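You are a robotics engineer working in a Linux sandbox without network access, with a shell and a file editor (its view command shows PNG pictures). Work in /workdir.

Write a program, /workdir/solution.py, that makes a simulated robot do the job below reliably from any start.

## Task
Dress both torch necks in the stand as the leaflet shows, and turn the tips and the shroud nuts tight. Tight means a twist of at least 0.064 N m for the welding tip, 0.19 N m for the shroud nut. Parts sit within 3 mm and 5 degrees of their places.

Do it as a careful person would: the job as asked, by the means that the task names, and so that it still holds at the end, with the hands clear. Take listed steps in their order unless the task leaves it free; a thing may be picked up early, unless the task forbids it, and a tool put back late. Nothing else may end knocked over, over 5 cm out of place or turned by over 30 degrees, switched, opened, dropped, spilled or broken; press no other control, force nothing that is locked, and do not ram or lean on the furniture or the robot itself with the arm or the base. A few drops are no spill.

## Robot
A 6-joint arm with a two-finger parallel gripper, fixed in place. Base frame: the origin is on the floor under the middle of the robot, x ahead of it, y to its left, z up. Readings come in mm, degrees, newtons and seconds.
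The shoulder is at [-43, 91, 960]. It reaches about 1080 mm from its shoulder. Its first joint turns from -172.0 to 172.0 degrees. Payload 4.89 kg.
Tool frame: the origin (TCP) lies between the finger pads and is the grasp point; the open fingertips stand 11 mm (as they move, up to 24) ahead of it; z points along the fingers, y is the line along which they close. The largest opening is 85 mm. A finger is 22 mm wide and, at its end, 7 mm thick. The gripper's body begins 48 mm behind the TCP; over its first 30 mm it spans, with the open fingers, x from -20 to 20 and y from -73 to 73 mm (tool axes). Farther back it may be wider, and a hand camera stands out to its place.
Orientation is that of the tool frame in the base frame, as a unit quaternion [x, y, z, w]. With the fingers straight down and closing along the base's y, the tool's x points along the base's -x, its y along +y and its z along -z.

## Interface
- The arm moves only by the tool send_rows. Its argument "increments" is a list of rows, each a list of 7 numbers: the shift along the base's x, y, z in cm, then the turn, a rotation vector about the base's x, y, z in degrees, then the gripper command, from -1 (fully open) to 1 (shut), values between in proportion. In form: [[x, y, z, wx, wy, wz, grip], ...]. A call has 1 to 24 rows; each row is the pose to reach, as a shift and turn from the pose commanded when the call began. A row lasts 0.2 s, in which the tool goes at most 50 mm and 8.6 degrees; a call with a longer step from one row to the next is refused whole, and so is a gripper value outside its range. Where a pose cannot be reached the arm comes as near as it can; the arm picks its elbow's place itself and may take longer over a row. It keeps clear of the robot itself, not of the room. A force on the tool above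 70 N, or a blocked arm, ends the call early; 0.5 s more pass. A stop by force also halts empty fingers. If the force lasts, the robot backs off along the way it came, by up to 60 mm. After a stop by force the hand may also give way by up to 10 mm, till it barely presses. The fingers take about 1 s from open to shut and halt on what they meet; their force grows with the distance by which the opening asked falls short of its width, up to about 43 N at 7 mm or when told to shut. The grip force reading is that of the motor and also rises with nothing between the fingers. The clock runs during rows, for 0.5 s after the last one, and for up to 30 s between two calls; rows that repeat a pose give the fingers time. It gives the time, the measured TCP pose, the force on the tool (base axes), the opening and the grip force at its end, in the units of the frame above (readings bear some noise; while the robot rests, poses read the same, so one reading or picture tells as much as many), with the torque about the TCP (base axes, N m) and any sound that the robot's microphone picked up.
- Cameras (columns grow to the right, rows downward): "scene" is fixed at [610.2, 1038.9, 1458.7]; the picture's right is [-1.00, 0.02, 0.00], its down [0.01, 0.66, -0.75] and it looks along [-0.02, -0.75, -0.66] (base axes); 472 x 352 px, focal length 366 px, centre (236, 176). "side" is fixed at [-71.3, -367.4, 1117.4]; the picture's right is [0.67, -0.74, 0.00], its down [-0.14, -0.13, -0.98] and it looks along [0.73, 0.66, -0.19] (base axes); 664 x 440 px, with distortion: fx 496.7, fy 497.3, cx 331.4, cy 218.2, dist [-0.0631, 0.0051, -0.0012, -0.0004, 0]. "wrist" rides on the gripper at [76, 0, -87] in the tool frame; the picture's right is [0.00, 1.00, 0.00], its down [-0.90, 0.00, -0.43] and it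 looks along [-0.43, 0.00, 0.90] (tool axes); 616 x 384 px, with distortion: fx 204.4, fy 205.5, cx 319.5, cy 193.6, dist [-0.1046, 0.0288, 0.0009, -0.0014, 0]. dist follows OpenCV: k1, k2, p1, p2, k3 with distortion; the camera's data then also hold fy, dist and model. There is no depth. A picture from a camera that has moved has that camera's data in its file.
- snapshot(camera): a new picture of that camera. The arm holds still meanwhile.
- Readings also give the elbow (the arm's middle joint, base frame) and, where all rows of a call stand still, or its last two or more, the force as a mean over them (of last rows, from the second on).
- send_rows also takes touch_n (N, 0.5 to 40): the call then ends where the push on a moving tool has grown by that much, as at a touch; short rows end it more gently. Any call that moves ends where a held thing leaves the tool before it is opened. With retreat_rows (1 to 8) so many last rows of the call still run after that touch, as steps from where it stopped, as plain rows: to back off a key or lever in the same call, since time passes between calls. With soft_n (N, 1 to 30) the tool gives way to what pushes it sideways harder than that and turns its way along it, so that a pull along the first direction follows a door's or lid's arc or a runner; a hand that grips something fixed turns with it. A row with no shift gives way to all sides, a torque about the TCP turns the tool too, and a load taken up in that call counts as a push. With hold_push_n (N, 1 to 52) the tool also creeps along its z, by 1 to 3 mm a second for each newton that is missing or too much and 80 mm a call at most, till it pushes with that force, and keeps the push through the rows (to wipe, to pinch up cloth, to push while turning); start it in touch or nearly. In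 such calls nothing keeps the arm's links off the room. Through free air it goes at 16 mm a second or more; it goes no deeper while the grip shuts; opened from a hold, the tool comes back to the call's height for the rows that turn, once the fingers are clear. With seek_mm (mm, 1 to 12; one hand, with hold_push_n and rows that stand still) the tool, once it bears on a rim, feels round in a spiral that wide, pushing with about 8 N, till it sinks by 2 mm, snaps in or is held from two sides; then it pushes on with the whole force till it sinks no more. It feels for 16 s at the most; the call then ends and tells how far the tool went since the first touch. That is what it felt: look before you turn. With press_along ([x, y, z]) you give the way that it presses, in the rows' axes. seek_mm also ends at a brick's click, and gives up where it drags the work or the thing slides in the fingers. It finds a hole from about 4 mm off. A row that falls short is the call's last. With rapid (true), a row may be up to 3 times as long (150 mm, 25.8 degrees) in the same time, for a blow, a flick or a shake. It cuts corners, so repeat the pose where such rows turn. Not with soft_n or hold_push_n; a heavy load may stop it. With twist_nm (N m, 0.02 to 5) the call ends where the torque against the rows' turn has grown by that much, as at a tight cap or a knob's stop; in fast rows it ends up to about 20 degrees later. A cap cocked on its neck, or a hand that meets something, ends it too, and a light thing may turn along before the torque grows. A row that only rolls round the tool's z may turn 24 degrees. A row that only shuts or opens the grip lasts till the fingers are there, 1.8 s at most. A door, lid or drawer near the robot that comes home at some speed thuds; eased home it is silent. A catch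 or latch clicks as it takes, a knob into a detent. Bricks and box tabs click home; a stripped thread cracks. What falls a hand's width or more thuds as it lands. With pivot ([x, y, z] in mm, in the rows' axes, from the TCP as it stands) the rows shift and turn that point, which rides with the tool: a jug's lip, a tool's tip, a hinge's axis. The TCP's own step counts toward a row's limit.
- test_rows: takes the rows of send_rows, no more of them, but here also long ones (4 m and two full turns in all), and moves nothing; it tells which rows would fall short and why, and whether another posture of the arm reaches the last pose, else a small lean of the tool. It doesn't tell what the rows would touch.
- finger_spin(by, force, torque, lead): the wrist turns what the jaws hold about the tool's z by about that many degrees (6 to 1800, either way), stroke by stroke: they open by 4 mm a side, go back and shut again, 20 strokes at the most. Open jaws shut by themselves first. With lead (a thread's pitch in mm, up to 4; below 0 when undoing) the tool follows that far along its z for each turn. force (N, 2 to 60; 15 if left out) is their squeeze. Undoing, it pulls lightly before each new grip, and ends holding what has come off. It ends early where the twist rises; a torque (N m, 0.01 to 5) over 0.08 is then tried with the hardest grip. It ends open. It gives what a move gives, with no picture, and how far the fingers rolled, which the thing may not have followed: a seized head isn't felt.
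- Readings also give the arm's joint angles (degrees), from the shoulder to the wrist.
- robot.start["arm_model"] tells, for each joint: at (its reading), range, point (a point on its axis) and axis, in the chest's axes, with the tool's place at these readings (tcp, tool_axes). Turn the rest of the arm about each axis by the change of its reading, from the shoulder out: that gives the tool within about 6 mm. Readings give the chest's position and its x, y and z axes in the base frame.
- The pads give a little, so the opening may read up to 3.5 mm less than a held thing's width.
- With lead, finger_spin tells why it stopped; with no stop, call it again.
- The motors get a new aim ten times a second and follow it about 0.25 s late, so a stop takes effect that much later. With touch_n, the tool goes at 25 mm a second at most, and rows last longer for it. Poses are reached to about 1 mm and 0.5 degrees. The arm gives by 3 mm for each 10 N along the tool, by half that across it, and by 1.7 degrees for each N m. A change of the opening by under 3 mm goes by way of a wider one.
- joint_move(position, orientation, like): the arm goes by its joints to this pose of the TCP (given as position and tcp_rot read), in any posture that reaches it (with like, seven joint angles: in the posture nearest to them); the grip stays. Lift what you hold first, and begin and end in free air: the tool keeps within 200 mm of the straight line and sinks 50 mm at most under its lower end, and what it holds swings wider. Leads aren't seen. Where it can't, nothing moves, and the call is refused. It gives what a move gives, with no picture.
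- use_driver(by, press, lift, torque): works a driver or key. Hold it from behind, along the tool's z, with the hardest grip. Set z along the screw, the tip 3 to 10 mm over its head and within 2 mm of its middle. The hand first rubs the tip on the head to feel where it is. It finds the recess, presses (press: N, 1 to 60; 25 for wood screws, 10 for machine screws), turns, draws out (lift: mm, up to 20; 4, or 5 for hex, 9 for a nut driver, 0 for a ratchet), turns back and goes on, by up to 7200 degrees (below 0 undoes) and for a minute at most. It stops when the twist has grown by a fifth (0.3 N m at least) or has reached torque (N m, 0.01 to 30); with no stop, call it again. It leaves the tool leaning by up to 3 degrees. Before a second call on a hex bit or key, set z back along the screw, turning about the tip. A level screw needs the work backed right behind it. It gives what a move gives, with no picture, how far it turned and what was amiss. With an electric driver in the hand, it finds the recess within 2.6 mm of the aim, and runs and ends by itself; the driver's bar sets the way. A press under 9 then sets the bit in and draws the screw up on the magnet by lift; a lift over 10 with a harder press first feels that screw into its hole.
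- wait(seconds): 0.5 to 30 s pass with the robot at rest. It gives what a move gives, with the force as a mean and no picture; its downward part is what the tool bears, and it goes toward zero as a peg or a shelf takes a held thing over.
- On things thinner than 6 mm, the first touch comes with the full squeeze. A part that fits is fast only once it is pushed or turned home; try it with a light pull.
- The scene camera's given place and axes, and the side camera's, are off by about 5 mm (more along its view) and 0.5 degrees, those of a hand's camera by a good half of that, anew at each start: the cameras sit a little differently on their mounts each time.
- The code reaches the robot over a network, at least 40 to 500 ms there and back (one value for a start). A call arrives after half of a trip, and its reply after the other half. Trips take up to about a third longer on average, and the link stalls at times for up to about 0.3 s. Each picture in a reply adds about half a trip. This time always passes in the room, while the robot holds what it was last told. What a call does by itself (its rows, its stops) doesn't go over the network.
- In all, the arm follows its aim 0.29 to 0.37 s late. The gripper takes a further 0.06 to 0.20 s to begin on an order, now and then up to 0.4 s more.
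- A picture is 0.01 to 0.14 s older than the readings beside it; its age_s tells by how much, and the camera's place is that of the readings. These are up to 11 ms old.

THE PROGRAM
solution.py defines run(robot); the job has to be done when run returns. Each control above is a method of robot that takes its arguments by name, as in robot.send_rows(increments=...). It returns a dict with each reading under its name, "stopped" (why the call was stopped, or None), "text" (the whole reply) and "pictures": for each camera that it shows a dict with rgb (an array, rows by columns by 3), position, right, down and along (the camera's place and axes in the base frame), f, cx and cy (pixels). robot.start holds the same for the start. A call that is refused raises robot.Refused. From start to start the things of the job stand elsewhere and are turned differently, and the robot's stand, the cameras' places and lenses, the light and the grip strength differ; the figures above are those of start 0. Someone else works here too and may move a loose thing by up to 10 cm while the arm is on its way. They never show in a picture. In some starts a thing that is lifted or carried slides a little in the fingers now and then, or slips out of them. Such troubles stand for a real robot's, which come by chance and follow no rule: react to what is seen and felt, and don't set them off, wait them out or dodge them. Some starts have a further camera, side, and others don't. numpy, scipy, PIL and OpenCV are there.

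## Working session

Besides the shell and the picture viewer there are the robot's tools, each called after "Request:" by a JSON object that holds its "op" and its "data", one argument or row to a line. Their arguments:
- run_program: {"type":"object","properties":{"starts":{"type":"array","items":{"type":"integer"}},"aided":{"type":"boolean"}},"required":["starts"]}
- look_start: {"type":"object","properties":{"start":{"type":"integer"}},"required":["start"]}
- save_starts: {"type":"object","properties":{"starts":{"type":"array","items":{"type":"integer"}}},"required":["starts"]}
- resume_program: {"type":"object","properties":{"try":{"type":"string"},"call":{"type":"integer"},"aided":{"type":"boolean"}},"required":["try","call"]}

Start 0 reads:
t: 0.0
position: [225.1, 389.0, 1122.7]
tcp_rot: [0.0, 1.0, 0.0, 0.0]
contact_force: [0.2, 0.5, -0.6]
moment: [0.0, -0.02, 0.0]
grip_width: 84.9
grasp_force: 0.1
joint angles: [48.5, -12.4, 0.0, 103.9, 91.5, 90.0, 48.5]
elbow: [-5.7, -61.9, 1373.7]
chest position: [0.0, -0.1, 960.0]
chest axes: [[1.0, 0.0, 0.0], [0.0, 1.0, 0.0], [0.0, 0.0, 1.0]]
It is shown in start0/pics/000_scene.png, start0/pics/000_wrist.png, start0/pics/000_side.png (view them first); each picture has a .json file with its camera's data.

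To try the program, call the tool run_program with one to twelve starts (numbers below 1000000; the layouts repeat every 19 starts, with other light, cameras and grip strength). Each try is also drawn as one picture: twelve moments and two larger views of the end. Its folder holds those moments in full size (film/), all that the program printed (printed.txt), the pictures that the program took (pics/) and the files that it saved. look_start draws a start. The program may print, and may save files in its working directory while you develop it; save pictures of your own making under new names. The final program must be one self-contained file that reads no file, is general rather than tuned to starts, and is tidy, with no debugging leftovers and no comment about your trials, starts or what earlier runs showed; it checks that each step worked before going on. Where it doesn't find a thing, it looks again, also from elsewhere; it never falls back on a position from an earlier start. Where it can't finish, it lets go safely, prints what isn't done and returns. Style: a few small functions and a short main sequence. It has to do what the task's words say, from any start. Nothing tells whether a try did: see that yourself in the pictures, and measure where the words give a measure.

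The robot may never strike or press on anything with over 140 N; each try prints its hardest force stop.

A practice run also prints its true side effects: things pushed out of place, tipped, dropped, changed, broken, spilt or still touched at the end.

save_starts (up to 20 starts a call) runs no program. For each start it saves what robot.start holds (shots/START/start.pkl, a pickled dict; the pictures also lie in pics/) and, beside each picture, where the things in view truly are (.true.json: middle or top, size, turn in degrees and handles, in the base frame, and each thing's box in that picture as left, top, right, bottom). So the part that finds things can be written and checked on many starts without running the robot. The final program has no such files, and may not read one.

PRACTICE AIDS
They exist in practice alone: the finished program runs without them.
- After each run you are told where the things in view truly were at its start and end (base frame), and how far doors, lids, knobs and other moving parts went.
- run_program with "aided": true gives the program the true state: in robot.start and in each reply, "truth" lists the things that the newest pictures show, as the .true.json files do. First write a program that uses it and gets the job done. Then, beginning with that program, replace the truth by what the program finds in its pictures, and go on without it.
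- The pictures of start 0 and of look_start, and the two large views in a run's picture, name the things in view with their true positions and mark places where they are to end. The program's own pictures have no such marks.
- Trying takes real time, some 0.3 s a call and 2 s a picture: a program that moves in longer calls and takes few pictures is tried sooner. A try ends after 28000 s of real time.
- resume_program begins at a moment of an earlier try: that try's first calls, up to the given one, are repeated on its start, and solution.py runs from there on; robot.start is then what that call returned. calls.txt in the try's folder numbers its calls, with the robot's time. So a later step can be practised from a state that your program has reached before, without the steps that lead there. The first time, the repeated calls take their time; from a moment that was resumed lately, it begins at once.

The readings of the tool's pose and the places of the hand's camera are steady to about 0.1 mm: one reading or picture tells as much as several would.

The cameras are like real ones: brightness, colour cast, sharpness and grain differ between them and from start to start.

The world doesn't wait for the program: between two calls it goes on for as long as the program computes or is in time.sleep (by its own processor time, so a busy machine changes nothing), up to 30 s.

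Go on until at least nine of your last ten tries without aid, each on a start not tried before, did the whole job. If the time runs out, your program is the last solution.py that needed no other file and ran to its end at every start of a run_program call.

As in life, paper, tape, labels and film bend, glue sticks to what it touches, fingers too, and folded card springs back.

```bash
cd /workdir; ls -laR . | head -50; cat start0/pics/*.json; nproc; free -g
```

```text
.:
total 16
drwxr-xr-x  4 agent agent 4096 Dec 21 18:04 .
drwxr-xr-x 22 root  root  4096 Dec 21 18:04 ..
drwxr-xr-x  2 agent agent 4096 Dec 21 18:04 pics
drwxr-xr-x  3 agent agent 4096 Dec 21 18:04 start0

./pics:
total 8
drwxr-xr-x 2 agent agent 4096 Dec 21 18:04 .
drwxr-xr-x 4 agent agent 4096 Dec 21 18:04 ..

./start0:
total 12
drwxr-xr-x 3 agent agent 4096 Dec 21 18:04 .
drwxr-xr-x 4 agent agent 4096 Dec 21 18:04 ..
drwxr-xr-x 2 agent agent 4096 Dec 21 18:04 pics

./start0/pics:
total 852
drwxr-xr-x 2 agent agent   4096 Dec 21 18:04 .
drwxr-xr-x 3 agent agent   4096 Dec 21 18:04 ..
-rw-r--r-- 1 agent agent    197 Jan  1  1970 000_scene.json
-rw-r--r-- 1 agent agent 228030 Jan  1  1970 000_scene.png
-rw-r--r-- 1 agent agent    277 Jan  1  1970 000_side.json
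-rw-r--r-- 1 agent agent 349435 Jan  1  1970 000_side.png
-rw-r--r-- 1 agent agent    271 Jan  1  1970 000_wrist.json
-rw-r--r-- 1 agent agent 267548 Jan  1  1970 000_wrist.png
{"position": [610.2, 1038.9, 1458.7], "right": [-0.9998, 0.0208, 0.0], "down": [0.0137, 0.6566, -0.7541], "along": [-0.0157, -0.7539, -0.6568], "f": 366.1, "cx": 236.0, "cy": 176.0, "age_s": 0.139}{"position": [-71.3, -367.4, 1117.4], "right": [0.6744, -0.7383, 0.0], "down": [-0.1377, -0.1258, -0.9825], "along": [0.7254, 0.6626, -0.1865], "f": 496.7, "cx": 331.4, "cy": 218.2, "fy": 497.3, "dist": [-0.0631, 0.0051, -0.0012, -0.0004, 0], "model": "radial", "age_s": 0.131}{"position": [148.6, 388.8, 1209.0], "right": [-0.0, 1.0, -0.0004], "down": [0.9026, 0.0002, 0.4304], "along": [0.4304, -0.0004, -0.9026], "f": 204.4, "cx": 319.5, "cy": 193.6, "fy": 205.5, "dist": [-0.1046, 0.0288, 0.0009, -0.0014, 0], "model": "radial", "age_s": 0.115}2
               total        used        free      shared  buff/cache   available
Mem:               3           0           3           0           0           3
Swap:              0           0           0
```

View /workdir/start0/pics/000_scene.png

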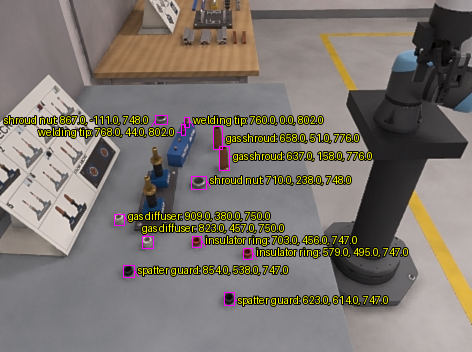

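View /workdir/start0/pics/000_wrist.png

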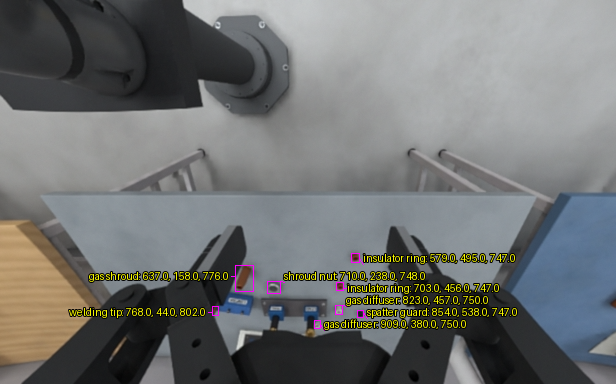

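View /workdir/start0/pics/000_side.png

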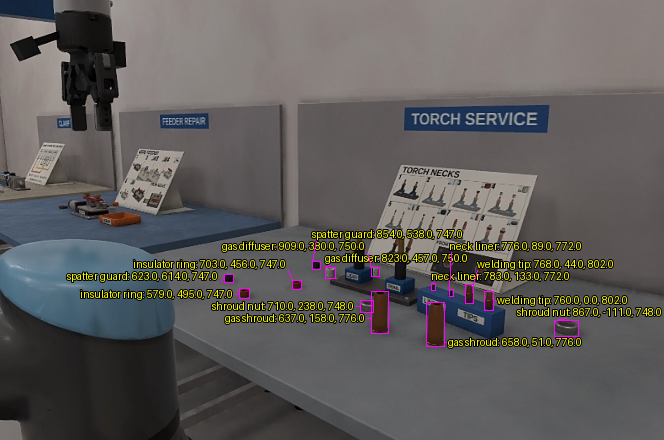

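Request:
{"op": "save_starts", "data": {
  "starts": [0,1,2,3,4,5,6,7,8,9,10,11,12,13,14,15,16,17,18]
}}

```text
shots/0: start.pkl, pics/000_scene.true.json, pics/000_wrist.true.json, pics/000_side.true.json
shots/1: start.pkl, pics/000_scene.true.json, pics/000_wrist.true.json, pics/000_side.true.json
shots/2: start.pkl, pics/000_scene.true.json, pics/000_wrist.true.json, pics/000_side.true.json
shots/3: start.pkl, pics/000_scene.true.json, pics/000_wrist.true.json, pics/000_side.true.json
shots/4: start.pkl, pics/000_scene.true.json, pics/000_wrist.true.json, pics/000_side.true.json
shots/5: start.pkl, pics/000_scene.true.json, pics/000_wrist.true.json, pics/000_side.true.json
shots/6: start.pkl, pics/000_scene.true.json, pics/000_wrist.true.json, pics/000_side.true.json
shots/7: start.pkl, pics/000_scene.true.json, pics/000_wrist.true.json, pics/000_side.true.json
shots/8: start.pkl, pics/000_scene.true.json, pics/000_wrist.true.json, pics/000_side.true.json
shots/9: start.pkl, pics/000_scene.true.json, pics/000_wrist.true.json, pics/000_side.true.json
shots/10: start.pkl, pics/000_scene.true.json, pics/000_wrist.true.json, pics/000_side.true.json
shots/11: start.pkl, pics/000_scene.true.json, pics/000_wrist.true.json, pics/000_side.true.json
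shots/12: start.pkl, pics/000_scene.true.json, pics/000_wrist.true.json, pics/000_side.true.json
shots/13: start.pkl, pics/000_scene.true.json, pics/000_wrist.true.json, pics/000_side.true.json
shots/14: start.pkl, pics/000_scene.true.json, pics/000_wrist.true.json, pics/000_side.true.json
shots/15: start.pkl, pics/000_scene.true.json, pics/000_wrist.true.json, pics/000_side.true.json
shots/16: start.pkl, pics/000_scene.true.json, pics/000_wrist.true.json, pics/000_side.true.json
shots/17: start.pkl, pics/000_scene.true.json, pics/000_wrist.true.json, pics/000_side.true.json
shots/18: start.pkl, pics/000_scene.true.json, pics/000_wrist.true.json, pics/000_side.true.json
```

Request:
{"op": "look_start", "data": {
  "start": 1
}}

```text
t: 0.0
position: [481.2, -263.6, 1059.4]
tcp_rot: [0.0, 1.0, 0.0, 0.0]
contact_force: [-0.2, 0.3, 0.1]
moment: [-0.01, 0.0, 0.01]
grip_width: 85.0
grasp_force: 0.1
joint angles: [-47.7, -0.6, 0.0, 102.9, 102.3, 90.0, -47.7]
elbow: [60.3, 10.7, 1388.3]
chest position: [0.1, 0.0, 959.9]
chest axes: [[1.0, 0.0, 0.0], [0.0, 1.0, 0.0], [0.0, 0.0, 1.0]]
pictures: runs/002_start1/pics/000_scene.png, runs/002_start1/pics/000_wrist.png, runs/002_start1/pics/000_side.png
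```

```bash
cd /workdir; ls -R shots/0; cat shots/0/pics/000_side.true.json; echo; cat shots/0/pics/000_scene.true.json; echo; python3 -c "
import pickle
d=pickle.load(open('shots/0/start.pkl','rb'))
for k,v in d.items():
    if k!='pictures': print(k, v)
    else:
        for c,p in v.items(): print(c,{a:(b if a!='rgb' else b.shape) for a,b in p.items()})
"; python3 -V; pip list 2>/dev/null
```

```text
shots/0:
pics
start.pkl

shots/0/pics:
000_scene.json
000_scene.png
000_scene.true.json
000_side.json
000_side.png
000_side.true.json
000_wrist.json
000_wrist.png
000_wrist.true.json
{"time_s": 0.0, "things": [{"name": "neck liner", "centre": [783.0, 133.0, 772.0], "size": [8.0, 8.0, 56.0], "yaw": -100.0, "tilt": 0, "foot_top_z": [744.0, 800.0], "box": [431, 283, 435, 290]}, {"name": "insulator ring", "centre": [703.0, 456.0, 747.0], "size": [22.0, 22.0, 14.0], "yaw": -88.0, "tilt": 0, "foot_top_z": [740.0, 754.0], "box": [292, 280, 301, 289]}, {"name": "gas diffuser", "centre": [823.0, 457.0, 750.0], "size": [22.0, 22.0, 20.0], "yaw": 125.0, "tilt": 0, "foot_top_z": [740.0, 760.0], "box": [325, 267, 335, 278]}, {"name": "spatter guard", "centre": [623.0, 614.0, 747.0], "size": [22.0, 22.0, 14.0], "yaw": 158.0, "tilt": 0, "foot_top_z": [740.0, 754.0], "box": [224, 274, 233, 282]}, {"name": "gas shroud", "centre": [658.0, 51.0, 776.0], "size": [32.0, 32.0, 73.0], "yaw": 113.0, "tilt": 0, "foot_top_z": [740.0, 813.0], "box": [426, 302, 444, 346]}, {"name": "neck liner", "centre": [776.0, 89.0, 772.0], "size": [8.0, 8.0, 56.0], "yaw": -100.0, "tilt": 0, "foot_top_z": [744.0, 800.0], "box": [449, 289, 453, 296]}, {"name": "insulator ring", "centre": [579.0, 495.0, 747.0], "size": [22.0, 22.0, 14.0], "yaw": -117.0, "tilt": 0, "foot_top_z": [740.0, 754.0], "box": [239, 288, 249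, 298]}, {"name": "gas diffuser", "centre": [909.0, 380.0, 750.0], "size": [22.0, 22.0, 20.0], "yaw": -148.0, "tilt": 0, "foot_top_z": [740.0, 760.0], "box": [371, 267, 379, 276]}, {"name": "spatter guard", "centre": [854.0, 538.0, 747.0], "size": [22.0, 22.0, 14.0], "yaw": -115.0, "tilt": 0, "foot_top_z": [740.0, 754.0], "box": [312, 261, 320, 269]}, {"name": "gas shroud", "centre": [637.0, 158.0, 776.0], "size": [32.0, 32.0, 73.0], "yaw": 102.0, "tilt": 0, "foot_top_z": [740.0, 813.0], "box": [371, 291, 388, 333]}, {"name": "welding tip", "centre": [768.0, 44.0, 802.0], "size": [14.0, 12.0, 41.0], "yaw": -10.0, "tilt": 0, "foot_top_z": [781.0, 822.0], "box": [465, 284, 473, 303]}, {"name": "shroud nut", "centre": [710.0, 238.0, 748.0], "size": [41.0, 41.0, 15.0], "yaw": -173.0, "tilt": 0, "foot_top_z": [740.0, 755.0], "box": [360, 300, 373, 312]}, {"name": "welding tip", "centre": [760.0, 0.0, 802.0], "size": [14.0, 12.0, 41.0], "yaw": -10.0, "tilt": 0, "foot_top_z": [781.0, 822.0], "box": [484, 291, 493, 310]}, {"name": "shroud nut", "centre": [867.0, -111.0, 748.0], "size": [41.0, 41.0, 15.0], "yaw": -176.0, "tilt": 0, "foot_top_z": [740.0, 755.0], "box": [554, 320, 578, 336]}]}
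{"time_s": 0.0, "things": [{"name": "neck liner", "centre": [783.0, 133.0, 772.0], "size": [8.0, 8.0, 56.0], "yaw": -100.0, "tilt": 0, "foot_top_z": [744.0, 800.0]}, {"name": "insulator ring", "centre": [703.0, 456.0, 747.0], "size": [22.0, 22.0, 14.0], "yaw": -88.0, "tilt": 0, "foot_top_z": [740.0, 754.0], "box": [192, 236, 201, 247]}, {"name": "gas diffuser", "centre": [823.0, 457.0, 750.0], "size": [22.0, 22.0, 20.0], "yaw": 125.0, "tilt": 0, "foot_top_z": [740.0, 760.0], "box": [142, 236, 153, 248]}, {"name": "spatter guard", "centre": [623.0, 614.0, 747.0], "size": [22.0, 22.0, 14.0], "yaw": 158.0, "tilt": 0, "foot_top_z": [740.0, 754.0], "box": [224, 292, 234, 305]}, {"name": "gas shroud", "centre": [658.0, 51.0, 776.0], "size": [32.0, 32.0, 73.0], "yaw": 113.0, "tilt": 0, "foot_top_z": [740.0, 813.0], "box": [213, 126, 222, 149]}, {"name": "neck liner", "centre": [776.0, 89.0, 772.0], "size": [8.0, 8.0, 56.0], "yaw": -100.0, "tilt": 0, "foot_top_z": [744.0, 800.0]}, {"name": "insulator ring", "centre": [579.0, 495.0, 747.0], "size": [22.0, 22.0, 14.0], "yaw": -117.0, "tilt": 0, "foot_top_z": [740.0, 754.0], "box": [243, 248, 252, 259]}, {"name": "gas diffuser", "centre": [909.0, 380.0, 750.0], "size": [22.0, 22.0, 20.0], "yaw": -148.0, "tilt": 0, "foot_top_z": [740.0, 760.0], "box": [114, 214, 124, 225]}, {"name": "spatter guard", "centre": [854.0, 538.0, 747.0], "size": [22.0, 22.0, 14.0], "yaw": -115.0, "tilt": 0, "foot_top_z": [740.0, 754.0], "box": [123, 265, 134, 277]}, {"name": "gas shroud", "centre": [637.0, 158.0, 776.0], "size": [32.0, 32.0, 73.0], "yaw": 102.0, "tilt": 0, "foot_top_z": [740.0, 813.0], "box": [219, 146, 229, 170]}, {"name": "welding tip", "centre": [768.0, 44.0, 802.0], "size": [14.0, 12.0, 41.0], "yaw": -10.0, "tilt": 0, "foot_top_z": [781.0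, 822.0], "box": [181, 124, 185, 135]}, {"name": "shroud nut", "centre": [710.0, 238.0, 748.0], "size": [41.0, 41.0, 15.0], "yaw": -173.0, "tilt": 0, "foot_top_z": [740.0, 755.0], "box": [191, 176, 206, 189]}, {"name": "welding tip", "centre": [760.0, 0.0, 802.0], "size": [14.0, 12.0, 41.0], "yaw": -10.0, "tilt": 0, "foot_top_z": [781.0, 822.0], "box": [184, 117, 189, 127]}, {"name": "shroud nut", "centre": [867.0, -111.0, 748.0], "size": [41.0, 41.0, 15.0], "yaw": -176.0, "tilt": 0, "foot_top_z": [740.0, 755.0], "box": [155, 115, 167, 124]}]}
stopped None
text t: 0.0
position: [225.1, 389.0, 1122.7]
tcp_rot: [0.0, 1.0, 0.0, 0.0]
contact_force: [0.2, 0.5, -0.6]
moment: [0.0, -0.02, 0.0]
grip_width: 84.9
grasp_force: 0.1
joint angles: [48.5, -12.4, 0.0, 103.9, 91.5, 90.0, 48.5]
elbow: [-5.7, -61.9, 1373.7]
chest position: [0.0, -0.1, 960.0]
chest axes: [[1.0, 0.0, 0.0], [0.0, 1.0, 0.0], [0.0, 0.0, 1.0]]
t 0.0
position [225.1, 389.0, 1122.7]
tcp_rot [0.0, 1.0, 0.0, 0.0]
contact_force [0.2, 0.5, -0.6]
moment [0.0, -0.02, 0.0]
grip_width 84.9
grasp_force 0.1
joint angles [48.5, -12.4, 0.0, 103.9, 91.5, 90.0, 48.5]
elbow [-5.7, -61.9, 1373.7]
chest position [0.0, -0.1, 960.0]
chest axes [[1.0, 0.0, 0.0], [0.0, 1.0, 0.0], [0.0, 0.0, 1.0]]
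scene {'position': array([ 610.2, 1038.9, 1458.7]), 'right': array([-0.9998,  0.0208,  0.    ]), 'down': array([ 0.0137,  0.6566, -0.7541]), 'along': array([-0.0157, -0.7539, -0.6568]), 'f': 366.1, 'cx': 236.0, 'cy': 176.0, 'age_s': 0.139, 'rgb': (352, 472, 3)}
wrist {'position': array([ 148.6,  388.8, 1209. ]), 'right': array([-0.e+00,  1.e+00, -4.e-04]), 'down': array([9.026e-01, 2.000e-04, 4.304e-01]), 'along': array([ 4.304e-01, -4.000e-04, -9.026e-01]), 'f': 204.4, 'cx': 319.5, 'cy': 193.6, 'fy': 205.5, 'dist': array([-0.1046,  0.0288,  0.0009, -0.0014,  0.    ]), 'model': 'radial', 'age_s': 0.115, 'rgb': (384, 616, 3)}
side {'position': array([ -71.3, -367.4, 1117.4]), 'right': array([ 0.6744, -0.7383,  0.    ]), 'down': array([-0.1377, -0.1258, -0.9825]), 'along': array([ 0.7254,  0.6626, -0.1865]), 'f': 496.7, 'cx': 331.4, 'cy': 218.2, 'fy': 497.3, 'dist': array([-0.0631,  0.0051, -0.0012, -0.0004,  0.    ]), 'model': 'radial', 'age_s': 0.131, 'rgb': (440, 664, 3)}
arm_model {'at': [48.51, -12.36, 0.0, 103.87, 91.5, 90.0, 48.51], 'range': [[-170.0, 170.0], [-95.0, 112.0], [0.0, 0.0], [2.0, 164.0], [-66.0, 273.0], [-170.0, 170.0], [-175.0, 175.0]], 'point': [[60.0, 0.0, 0.0], [-43.4, 91.4, 0.0], [-43.4, 91.4, 0.0], [-5.5, -63.5, 415.2], [254.1, 230.0, 404.8], [159.0, 314.2, 404.8], [225.2, 389.1, 304.8]], 'axis': [[0.0, 0.0, 1.0], [-0.7491, 0.6625, 0.0], [0.0, 0.0, 0.0], [-0.7491, 0.6625, 0.0], [0.7491, -0.6625, 0.0], [-0.6625, -0.7491, 0.0001], [-0.0001, 0.0, -1.0]], 'slides': [False, False, False, False, False, False, False], 'tcp': [225.2, 389.1, 162.8], 'tool_axes': [[-1.0, -0.0001, 0.0001], [0.0, 1.0, 0.0], [-0.0001, 0.0, -1.0]]}
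Python 3.13.15
```

View /workdir/runs/002_start1/pics/000_scene.png

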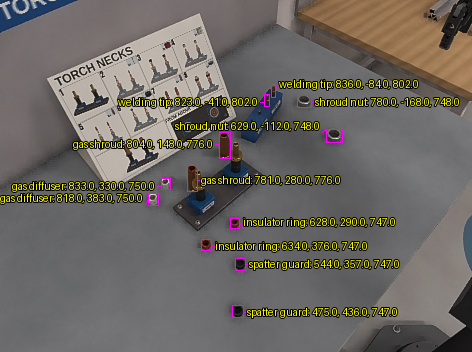

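View /workdir/runs/002_start1/pics/000_side.png

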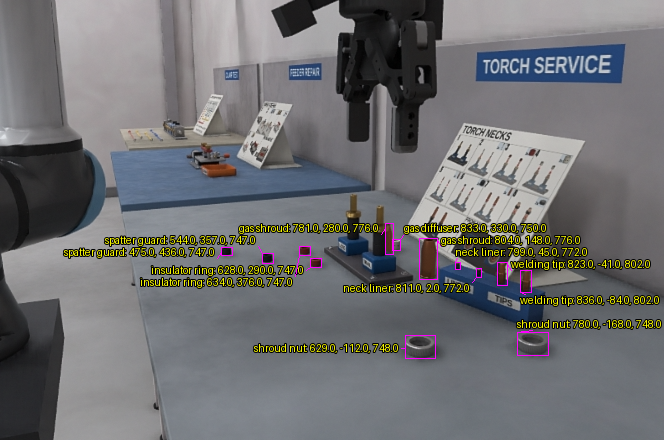

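```bash
cd /workdir; cat > /tmp/ov.py <<'E'
import pickle, json, numpy as np, cv2, glob
ims=[]
for s in range(19):
    d=pickle.load(open(f'shots/{s}/start.pkl','rb'))
    print(s, d['position'], d['tcp_rot'], d['joint angles'], d['chest position'])
    for c,p in d['pictures'].items():
        print('   ',c,p['position'],p['along'],p['f'],p['rgb'].shape, p.get('dist'))
    T={}
    for c in d['pictures']:
        for t in json.load(open(f'shots/{s}/pics/000_{c}.true.json'))['things']:
            T[(t['name'],tuple(t['centre']))]=t
    for k in sorted(T): print('      ',k,T[k]['size'],T[k]['yaw'],T[k]['foot_top_z'])
    ims.append(cv2.resize(d['pictures']['scene']['rgb'],(472,352)))
ims.append(np.zeros_like(ims[0]))
M=np.vstack([np.hstack(ims[i:i+4]) for i in range(0,20,4)])
cv2.imwrite('/tmp/ov.png',M[...,::-1])
E
python3 /tmp/ov.py > /tmp/ov.txt; head -60 /tmp/ov.txt; grep -E '^[0-9]' /tmp/ov.txt; grep -E '^    (scene|wrist|side)' /tmp/ov.txt
```

```text
0 [225.1, 389.0, 1122.7] [0.0, 1.0, 0.0, 0.0] [48.5, -12.4, 0.0, 103.9, 91.5, 90.0, 48.5] [0.0, -0.1, 960.0]
    scene [ 610.2 1038.9 1458.7] [-0.0157 -0.7539 -0.6568] 366.1 (352, 472, 3) None
    wrist [ 148.6  388.8 1209. ] [ 4.304e-01 -4.000e-04 -9.026e-01] 204.4 (384, 616, 3) [-0.1046  0.0288  0.0009 -0.0014  0.    ]
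    side [ -71.3 -367.4 1117.4] [ 0.7254  0.6626 -0.1865] 496.7 (440, 664, 3) [-0.0631  0.0051 -0.0012 -0.0004  0.    ]
       ('gas diffuser', (823.0, 457.0, 750.0)) [22.0, 22.0, 20.0] 125.0 [740.0, 760.0]
       ('gas diffuser', (909.0, 380.0, 750.0)) [22.0, 22.0, 20.0] -148.0 [740.0, 760.0]
       ('gas shroud', (637.0, 158.0, 776.0)) [32.0, 32.0, 73.0] 102.0 [740.0, 813.0]
       ('gas shroud', (658.0, 51.0, 776.0)) [32.0, 32.0, 73.0] 113.0 [740.0, 813.0]
       ('insulator ring', (579.0, 495.0, 747.0)) [22.0, 22.0, 14.0] -117.0 [740.0, 754.0]
       ('insulator ring', (703.0, 456.0, 747.0)) [22.0, 22.0, 14.0] -88.0 [740.0, 754.0]
       ('neck liner', (776.0, 89.0, 772.0)) [8.0, 8.0, 56.0] -100.0 [744.0, 800.0]
       ('neck liner', (783.0, 133.0, 772.0)) [8.0, 8.0, 56.0] -100.0 [744.0, 800.0]
       ('shroud nut', (710.0, 238.0, 748.0)) [41.0, 41.0, 15.0] -173.0 [740.0, 755.0]
       ('shroud nut', (867.0, -111.0, 748.0)) [41.0, 41.0, 15.0] -176.0 [740.0, 755.0]
       ('spatter guard', (623.0, 614.0, 747.0)) [22.0, 22.0, 14.0] 158.0 [740.0, 754.0]
       ('spatter guard', (854.0, 538.0, 747.0)) [22.0, 22.0, 14.0] -115.0 [740.0, 754.0]
       ('welding tip', (760.0, 0.0, 802.0)) [14.0, 12.0, 41.0] -10.0 [781.0, 822.0]
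       ('welding tip', (768.0, 44.0, 802.0)) [14.0, 12.0, 41.0] -10.0 [781.0, 822.0]
1 [481.2, -263.6, 1059.4] [0.0, 1.0, 0.0, 0.0] [-47.7, -0.6, 0.0, 102.9, 102.3, 90.0, -47.7] [0.1, 0.0, 959.9]
    scene [ 269.   658.3 1569. ] [ 0.4346 -0.4455 -0.7828] 404.2 (352, 472, 3) None
    wrist [ 405.1 -263.6 1145.8] [ 4.300e-01 -9.000e-04 -9.028e-01] 204.4 (384, 616, 3) [-0.1046  0.0288  0.0009 -0.0014  0.    ]
    side [ 245.  -717.6 1107.8] [ 0.3737  0.896  -0.2399] 558.8 (440, 664, 3) [-0.0631  0.0051 -0.0012 -0.0004  0.    ]
       ('gas diffuser', (818.0, 383.0, 750.0)) [22.0, 22.0, 20.0] -59.0 [740.0, 760.0]
       ('gas diffuser', (833.0, 330.0, 750.0)) [22.0, 22.0, 20.0] -179.0 [740.0, 760.0]
       ('gas shroud', (781.0, 280.0, 776.0)) [32.0, 32.0, 73.0] 46.0 [740.0, 813.0]
       ('gas shroud', (804.0, 148.0, 776.0)) [32.0, 32.0, 73.0] 66.0 [740.0, 813.0]
       ('insulator ring', (628.0, 290.0, 747.0)) [22.0, 22.0, 14.0] 137.0 [740.0, 754.0]
       ('insulator ring', (634.0, 376.0, 747.0)) [22.0, 22.0, 14.0] -80.0 [740.0, 754.0]
       ('neck liner', (799.0, 45.0, 772.0)) [8.0, 8.0, 56.0] -74.0 [744.0, 800.0]
       ('neck liner', (811.0, 2.0, 772.0)) [8.0, 8.0, 56.0] -74.0 [744.0, 800.0]
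       ('shroud nut', (629.0, -112.0, 748.0)) [41.0, 41.0, 15.0] -56.0 [740.0, 755.0]
       ('shroud nut', (780.0, -168.0, 748.0)) [41.0, 41.0, 15.0] -51.0 [740.0, 755.0]
       ('spatter guard', (475.0, 436.0, 747.0)) [22.0, 22.0, 14.0] -62.0 [740.0, 754.0]
       ('spatter guard', (544.0, 357.0, 747.0)) [22.0, 22.0, 14.0] -47.0 [740.0, 754.0]
       ('welding tip', (823.0, -41.0, 802.0)) [14.0, 12.0, 41.0] 16.0 [781.0, 822.0]
       ('welding tip', (836.0, -84.0, 802.0)) [14.0, 12.0, 41.0] 16.0 [781.0, 822.0]
2 [544.4, 133.5, 1058.0] [0.0, 1.0, 0.0, 0.0] [-0.1, 0.2, 0.0, 102.3, 102.5, 90.0, -0.1] [-0.0, 0.0, 959.9]
    scene [ 288.1  956.9 1476.5] [ 0.329  -0.6643 -0.6711] 386.3 (352, 472, 3) None
    wrist [ 467.8  133.7 1143.9] [ 4.317e-01 -1.000e-04 -9.020e-01] 204.4 (384, 616, 3) [-0.1046  0.0288  0.0009 -0.0014  0.    ]
    side [ 165.9 -358.4 1276.3] [ 0.5052  0.7471 -0.4319] 558.8 (440, 664, 3) [-0.0631  0.0051 -0.0012 -0.0004  0.    ]
       ('gas diffuser', (493.0, 379.0, 750.0)) [22.0, 22.0, 20.0] 27.0 [740.0, 760.0]
       ('gas diffuser', (823.0, 322.0, 750.0)) [22.0, 22.0, 20.0] 72.0 [740.0, 760.0]
       ('gas shroud', (630.0, 154.0, 776.0)) [32.0, 32.0, 73.0] 93.0 [740.0, 813.0]
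       ('gas shroud', (785.0, 43.0, 776.0)) [32.0, 32.0, 73.0] -113.0 [740.0, 813.0]
       ('insulator ring', (502.0, 624.0, 747.0)) [22.0, 22.0, 14.0] 33.0 [740.0, 754.0]
       ('insulator ring', (636.0, 569.0, 747.0)) [22.0, 22.0, 14.0] 140.0 [740.0, 754.0]
       ('neck liner', (712.0, 184.0, 772.0)) [8.0, 8.0, 56.0] -88.0 [744.0, 800.0]
       ('neck liner', (713.0, 139.0, 772.0)) [8.0, 8.0, 56.0] -88.0 [744.0, 800.0]
       ('shroud nut', (527.0, 228.0, 748.0)) [41.0, 41.0, 15.0] -137.0 [740.0, 755.0]
       ('shroud nut', (771.0, 265.0, 748.0)) [41.0, 41.0, 15.0] -88.0 [740.0, 755.0]
       ('spatter guard', (545.0, 354.0, 747.0)) [22.0, 22.0, 14.0] -63.0 [740.0, 754.0]
       ('spatter guard', (792.0, 617.0, 747.0)) [22.0, 22.0, 14.0] 2.0 [740.0, 754.0]
       ('tip holder', (714.0, 116.0, 764.0)) [180.0, 44.0, 48.0] -88.0 [740.0, 788.0]
       ('welding tip', (715.0, 94.0, 802.0)) [14.0, 12.0, 41.0] 2.0 [781.0, 822.0]
       ('welding tip', (717.0, 49.0, 802.0)) [14.0, 12.0, 41.0] 2.0 [781.0, 822.0]
3 [537.8, 353.6, 1085.1] [0.0, 1.0, 0.0, 0.001] [23.5, 12.2, 0.0, 84.9, 97.2, 90.0, 23.5] [0.0, 0.1, 959.8]
    scene [ 250.6 -545.4 1576. ] [ 0.4515  0.6326 -0.6292] 483.6 (352, 472, 3) None
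    wrist [ 461.3  353.3 1171.1] [ 0.4326  0.0012 -0.9016] 204.4 (384, 616, 3) [-0.1046  0.0288  0.0009 -0.0014  0.    ]
    side [ 387.1  988.5 1322.5] [ 0.3347 -0.8157 -0.4718] 516.3 (440, 664, 3) [-0.0631  0.0051 -0.0012 -0.0004  0.    ]
       ('gas diffuser', (634.0, 481.0, 750.0)) [22.0, 22.0, 20.0] 159.0 [740.0, 760.0]
0 [225.1, 389.0, 1122.7] [0.0, 1.0, 0.0, 0.0] [48.5, -12.4, 0.0, 103.9, 91.5, 90.0, 48.5] [0.0, -0.1, 960.0]
1 [481.2, -263.6, 1059.4] [0.0, 1.0, 0.0, 0.0] [-47.7, -0.6, 0.0, 102.9, 102.3, 90.0, -47.7] [0.1, 0.0, 959.9]
2 [544.4, 133.5, 1058.0] [0.0, 1.0, 0.0, 0.0] [-0.1, 0.2, 0.0, 102.3, 102.5, 90.0, -0.1] [-0.0, 0.0, 959.9]
3 [537.8, 353.6, 1085.1] [0.0, 1.0, 0.0, 0.001] [23.5, 12.2, 0.0, 84.9, 97.2, 90.0, 23.5] [0.0, 0.1, 959.8]
4 [409.0, 237.1, 1105.2] [0.0, 1.0, 0.0, 0.001] [15.7, -12.4, 0.0, 106.5, 94.2, 90.0, 15.7] [-0.0, 0.1, 960.0]
5 [559.9, -69.2, 1073.1] [0.0, 1.0, 0.0, 0.0] [-23.3, 0.1, 0.0, 100.1, 100.3, 90.0, -23.3] [0.2, 0.1, 959.9]
6 [572.1, 291.4, 1123.0] [0.0, 1.0, 0.0, 0.0] [16.5, 11.1, 0.0, 80.7, 91.8, 90.0, 16.5] [-0.1, 0.1, 960.0]
7 [273.0, 345.7, 1060.3] [0.0, 1.0, 0.0, -0.001] [39.1, -13.9, 0.0, 114.2, 100.3, 90.0, 39.1] [0.0, 0.1, 960.0]
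8 [444.0, -329.2, 1105.4] [0.0, 1.0, 0.0, 0.0] [-56.0, -0.3, 0.0, 95.8, 95.5, 90.0, -56.0] [-0.0, 0.1, 960.0]
9 [303.0, 352.4, 1041.9] [0.0, 1.0, 0.0, 0.0] [37.2, -10.0, 0.0, 114.0, 104.0, 90.0, 37.1] [-0.0, 0.1, 959.9]
10 [490.3, -48.4, 1046.2] [-0.001, 1.0, -0.001, 0.0] [-24.4, -9.4, 0.0, 112.8, 103.5, 90.0, -24.5] [-0.1, 0.1, 960.1]
11 [558.9, 44.2, 1077.6] [0.0, 1.0, 0.0, 0.001] [-10.5, -0.6, 0.0, 100.2, 99.7, 90.0, -10.4] [0.0, 0.0, 960.0]
12 [617.0, 123.4, 1070.6] [0.0, 1.0, 0.0, 0.0] [-1.1, 9.3, 0.0, 90.5, 99.8, 90.0, -1.1] [-0.1, -0.0, 960.1]
13 [342.1, 516.1, 1114.1] [0.0, 1.0, 0.0, 0.0] [48.2, 11.0, 0.0, 82.1, 93.1, 90.0, 48.2] [-0.1, 0.2, 960.0]
14 [390.8, 313.3, 1045.7] [0.0, 1.0, 0.0, 0.0] [26.3, -6.1, 0.0, 110.1, 104.0, 90.0, 26.3] [0.1, 0.1, 960.1]
15 [555.2, 189.6, 1060.4] [0.0, 1.0, 0.0, 0.0] [6.3, 4.0, 0.0, 98.0, 102.0, 90.0, 6.3] [0.1, -0.1, 960.1]
16 [492.4, -147.8, 1089.8] [0.0, 1.0, 0.0, 0.0] [-35.9, -7.0, 0.0, 104.3, 97.3, 90.0, -35.9] [0.0, 0.1, 960.0]
17 [450.2, -155.0, 1047.0] [-0.001, 1.0, 0.0, 0.0] [-40.3, -11.4, 0.0, 114.3, 103.0, 90.0, -40.3] [-0.0, 0.1, 960.0]
18 [596.1, 126.3, 1070.4] [0.0, 1.0, 0.0, 0.0] [-0.8, 6.6, 0.0, 93.7, 100.2, 90.0, -0.8] [0.1, -0.0, 960.1]
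    scene [ 610.2 1038.9 1458.7] [-0.0157 -0.7539 -0.6568] 366.1 (352, 472, 3) None
    wrist [ 148.6  388.8 1209. ] [ 4.304e-01 -4.000e-04 -9.026e-01] 204.4 (384, 616, 3) [-0.1046  0.0288  0.0009 -0.0014  0.    ]
    side [ -71.3 -367.4 1117.4] [ 0.7254  0.6626 -0.1865] 496.7 (440, 664, 3) [-0.0631  0.0051 -0.0012 -0.0004  0.    ]
    scene [ 269.   658.3 1569. ] [ 0.4346 -0.4455 -0.7828] 404.2 (352, 472, 3) None
    wrist [ 405.1 -263.6 1145.8] [ 4.300e-01 -9.000e-04 -9.028e-01] 204.4 (384, 616, 3) [-0.1046  0.0288  0.0009 -0.0014  0.    ]
    side [ 245.  -717.6 1107.8] [ 0.3737  0.896  -0.2399] 558.8 (440, 664, 3) [-0.0631  0.0051 -0.0012 -0.0004  0.    ]
    scene [ 288.1  956.9 1476.5] [ 0.329  -0.6643 -0.6711] 386.3 (352, 472, 3) None
    wrist [ 467.8  133.7 1143.9] [ 4.317e-01 -1.000e-04 -9.020e-01] 204.4 (384, 616, 3) [-0.1046  0.0288  0.0009 -0.0014  0.    ]
    side [ 165.9 -358.4 1276.3] [ 0.5052  0.7471 -0.4319] 558.8 (440, 664, 3) [-0.0631  0.0051 -0.0012 -0.0004  0.    ]
    scene [ 250.6 -545.4 1576. ] [ 0.4515  0.6326 -0.6292] 483.6 (352, 472, 3) None
    wrist [ 461.3  353.3 1171.1] [ 0.4326  0.0012 -0.9016] 204.4 (384, 616, 3) [-0.1046  0.0288  0.0009 -0.0014  0.    ]
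    side [ 387.1  988.5 1322.5] [ 0.3347 -0.8157 -0.4718] 516.3 (440, 664, 3) [-0.0631  0.0051 -0.0012 -0.0004  0.    ]
    scene [ 305.4 1090.2 1375.8] [ 0.3253 -0.7774 -0.5384] 454.6 (352, 472, 3) None
    wrist [ 333.3  237.1 1191.1] [ 4.311e-01  1.000e-04 -9.023e-01] 204.4 (384, 616, 3) [-0.1046  0.0288  0.0009 -0.0014  0.    ]
    side [  32.8 -350.  1103.1] [ 0.624   0.7525 -0.2108] 546.4 (440, 664, 3) [-0.0631  0.0051 -0.0012 -0.0004  0.    ]
    scene [ 166.7  821.1 1409.8] [ 0.5833 -0.5942 -0.5538] 483.6 (352, 472, 3) None
    wrist [ 483.7  -69.  1159.4] [ 4.301e-01  4.000e-04 -9.028e-01] 204.4 (384, 616, 3) [-0.1046  0.0288  0.0009 -0.0014  0.    ]
    side [ 165.8 -488.9 1312.1] [ 0.5381  0.7218 -0.4352] 534.7 (440, 664, 3) [-0.0631  0.0051 -0.0012 -0.0004  0.    ]
    scene [ 267.  -294.5 1559.8] [ 0.405   0.5159 -0.7548] 396.1 (352, 472, 3) None
    wrist [ 495.7  290.8 1209. ] [ 4.295e-01  2.000e-04 -9.031e-01] 204.4 (384, 616, 3) [-0.1046  0.0288  0.0009 -0.0014  0.    ]
    side [ -63.1 -733.5 1300.3] [ 0.5911  0.7384 -0.3246] 558.8 (440, 664, 3) [-0.0631  0.0051 -0.0012 -0.0004  0.    ]
    scene [ 409.3 1076.6 1438.4] [ 0.2091 -0.7527 -0.6243] 405.2 (352, 472, 3) None
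    wrist [ 196.3  345.5 1146.4] [ 4.281e-01 -1.000e-04 -9.037e-01] 204.4 (384, 616, 3) [-0.1046  0.0288  0.0009 -0.0014  0.    ]
    side [ 230.9 -453.3 1152.2] [ 0.4627  0.8294 -0.313 ] 490.6 (440, 664, 3) [-0.0631  0.0051 -0.0012 -0.0004  0.    ]
    scene [  13.7  795.4 1727.5] [ 0.5098 -0.5597 -0.6533] 483.6 (352, 472, 3) None
    wrist [ 367.7 -329.8 1191.7] [ 4.293e-01 -5.000e-04 -9.032e-01] 204.4 (384, 616, 3) [-0.1046  0.0288  0.0009 -0.0014  0.    ]
    side [ 224.7  819.3 1147.5] [ 0.5667 -0.7752 -0.279 ] 536.6 (440, 664, 3) [-0.0631  0.0051 -0.0012 -0.0004  0.    ]
    scene [ 173.  -332.8 1515.3] [ 0.5174  0.5833 -0.6262] 483.6 (352, 472, 3) None
    wrist [ 226.2  352.6 1128.2] [ 4.307e-01  8.000e-04 -9.025e-01] 204.4 (384, 616, 3) [-0.1046  0.0288  0.0009 -0.0014  0.    ]
    side [ 133.6  868.5 1251. ] [ 0.6106 -0.7115 -0.3477] 558.8 (440, 664, 3) [-0.0631  0.0051 -0.0012 -0.0004  0.    ]
    scene [ 389.9 1032.3 1446.1] [ 0.3383 -0.7126 -0.6147] 420.0 (352, 472, 3) None
    wrist [ 414.4  -48.7 1132.3] [ 4.298e-01  3.000e-04 -9.029e-01] 204.4 (384, 616, 3) [-0.1046  0.0288  0.0009 -0.0014  0.    ]
    side [-273.6 1009.1 1469.7] [ 0.732  -0.5257 -0.4334] 558.8 (440, 664, 3) [-0.0631  0.0051 -0.0012 -0.0004  0.    ]
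    scene [  40.9 -393.5 1581.5] [ 0.6875  0.174  -0.705 ] 436.2 (352, 472, 3) None
    wrist [ 483.2   43.9 1163.7] [ 4.302e-01 -4.000e-04 -9.027e-01] 204.4 (384, 616, 3) [-0.1046  0.0288  0.0009 -0.0014  0.    ]
    side [ 899.4  710.2 1330.9] [-0.176  -0.8736 -0.4537] 554.7 (440, 664, 3) [-0.0631  0.0051 -0.0012 -0.0004  0.    ]
    scene [ 299.1  963.  1495.6] [ 0.3484 -0.6877 -0.637 ] 474.5 (352, 472, 3) None
    wrist [ 541.5  123.8 1156.7] [ 0.4289 -0.0017 -0.9033] 204.4 (384, 616, 3) [-0.1046  0.0288  0.0009 -0.0014  0.    ]
    side [  16.7 -332.1 1256.8] [ 0.6141  0.6889 -0.385 ] 546.0 (440, 664, 3) [-0.0631  0.0051 -0.0012 -0.0004  0.    ]
    scene [ 157.7 -285.8 1540.6] [ 0.4088  0.5455 -0.7317] 398.2 (352, 472, 3) None
    wrist [ 266.   515.9 1200.2] [ 0.4307  0.0012 -0.9025] 204.4 (384, 616, 3) [-0.1046  0.0288  0.0009 -0.0014  0.    ]
    side [ 166.6 1269.8 1426.2] [ 0.3367 -0.8271 -0.4501] 558.8 (440, 664, 3) [-0.0631  0.0051 -0.0012 -0.0004  0.    ]
    scene [ 474.4  858.4 1633.8] [ 0.2149 -0.5261 -0.8228] 449.0 (352, 472, 3) None
    wrist [ 314.1  313.1 1131.9] [ 4.312e-01  1.000e-04 -9.023e-01] 204.4 (384, 616, 3) [-0.1046  0.0288  0.0009 -0.0014  0.    ]
    side [ 288.  -527.3 1091.9] [ 0.4277  0.8725 -0.2364] 524.3 (440, 664, 3) [-0.0631  0.0051 -0.0012 -0.0004  0.    ]
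    scene [ 277.7  742.9 1642.4] [ 0.4738 -0.4588 -0.7517] 412.9 (352, 472, 3) None
    wrist [ 479.   189.8 1146.7] [ 4.299e-01  4.000e-04 -9.028e-01] 204.4 (384, 616, 3) [-0.1046  0.0288  0.0009 -0.0014  0.    ]
    side [ -12.9 -803.7 1205.8] [ 0.5528  0.8061 -0.211 ] 558.8 (440, 664, 3) [-0.0631  0.0051 -0.0012 -0.0004  0.    ]
    scene [ 193.6  789.5 1616.8] [ 0.3911 -0.5503 -0.7377] 430.0 (352, 472, 3) None
    wrist [ 415.6 -147.9 1176.1] [ 0.4296 -0.0031 -0.903 ] 204.4 (384, 616, 3) [-0.1046  0.0288  0.0009 -0.0014  0.    ]
    side [ 334.  -626.2 1117.7] [ 0.2375  0.9281 -0.2867] 558.8 (440, 664, 3) [-0.0631  0.0051 -0.0012 -0.0004  0.    ]
    scene [1017.9  731.7 1593.3] [-0.2295 -0.8045 -0.5478] 483.6 (352, 472, 3) None
    wrist [ 374.2 -155.3 1133.3] [ 4.304e-01 -1.000e-04 -9.026e-01] 204.4 (384, 616, 3) [-0.1046  0.0288  0.0009 -0.0014  0.    ]
    side [-548.4 -323.4 1279.1] [ 0.9578 -0.0246 -0.2863] 558.8 (440, 664, 3) [-0.0631  0.0051 -0.0012 -0.0004  0.    ]
    scene [ 329.2  681.3 1607.7] [ 0.3465 -0.4938 -0.7975] 433.3 (352, 472, 3) None
    wrist [ 520.   126.6 1156.8] [ 0.4303 -0.0012 -0.9027] 204.4 (384, 616, 3) [-0.1046  0.0288  0.0009 -0.0014  0.    ]
    side [ 400.  -628.3 1148.5] [ 0.2367  0.9218 -0.3071] 493.9 (440, 664, 3) [-0.0631  0.0051 -0.0012 -0.0004  0.    ]
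```

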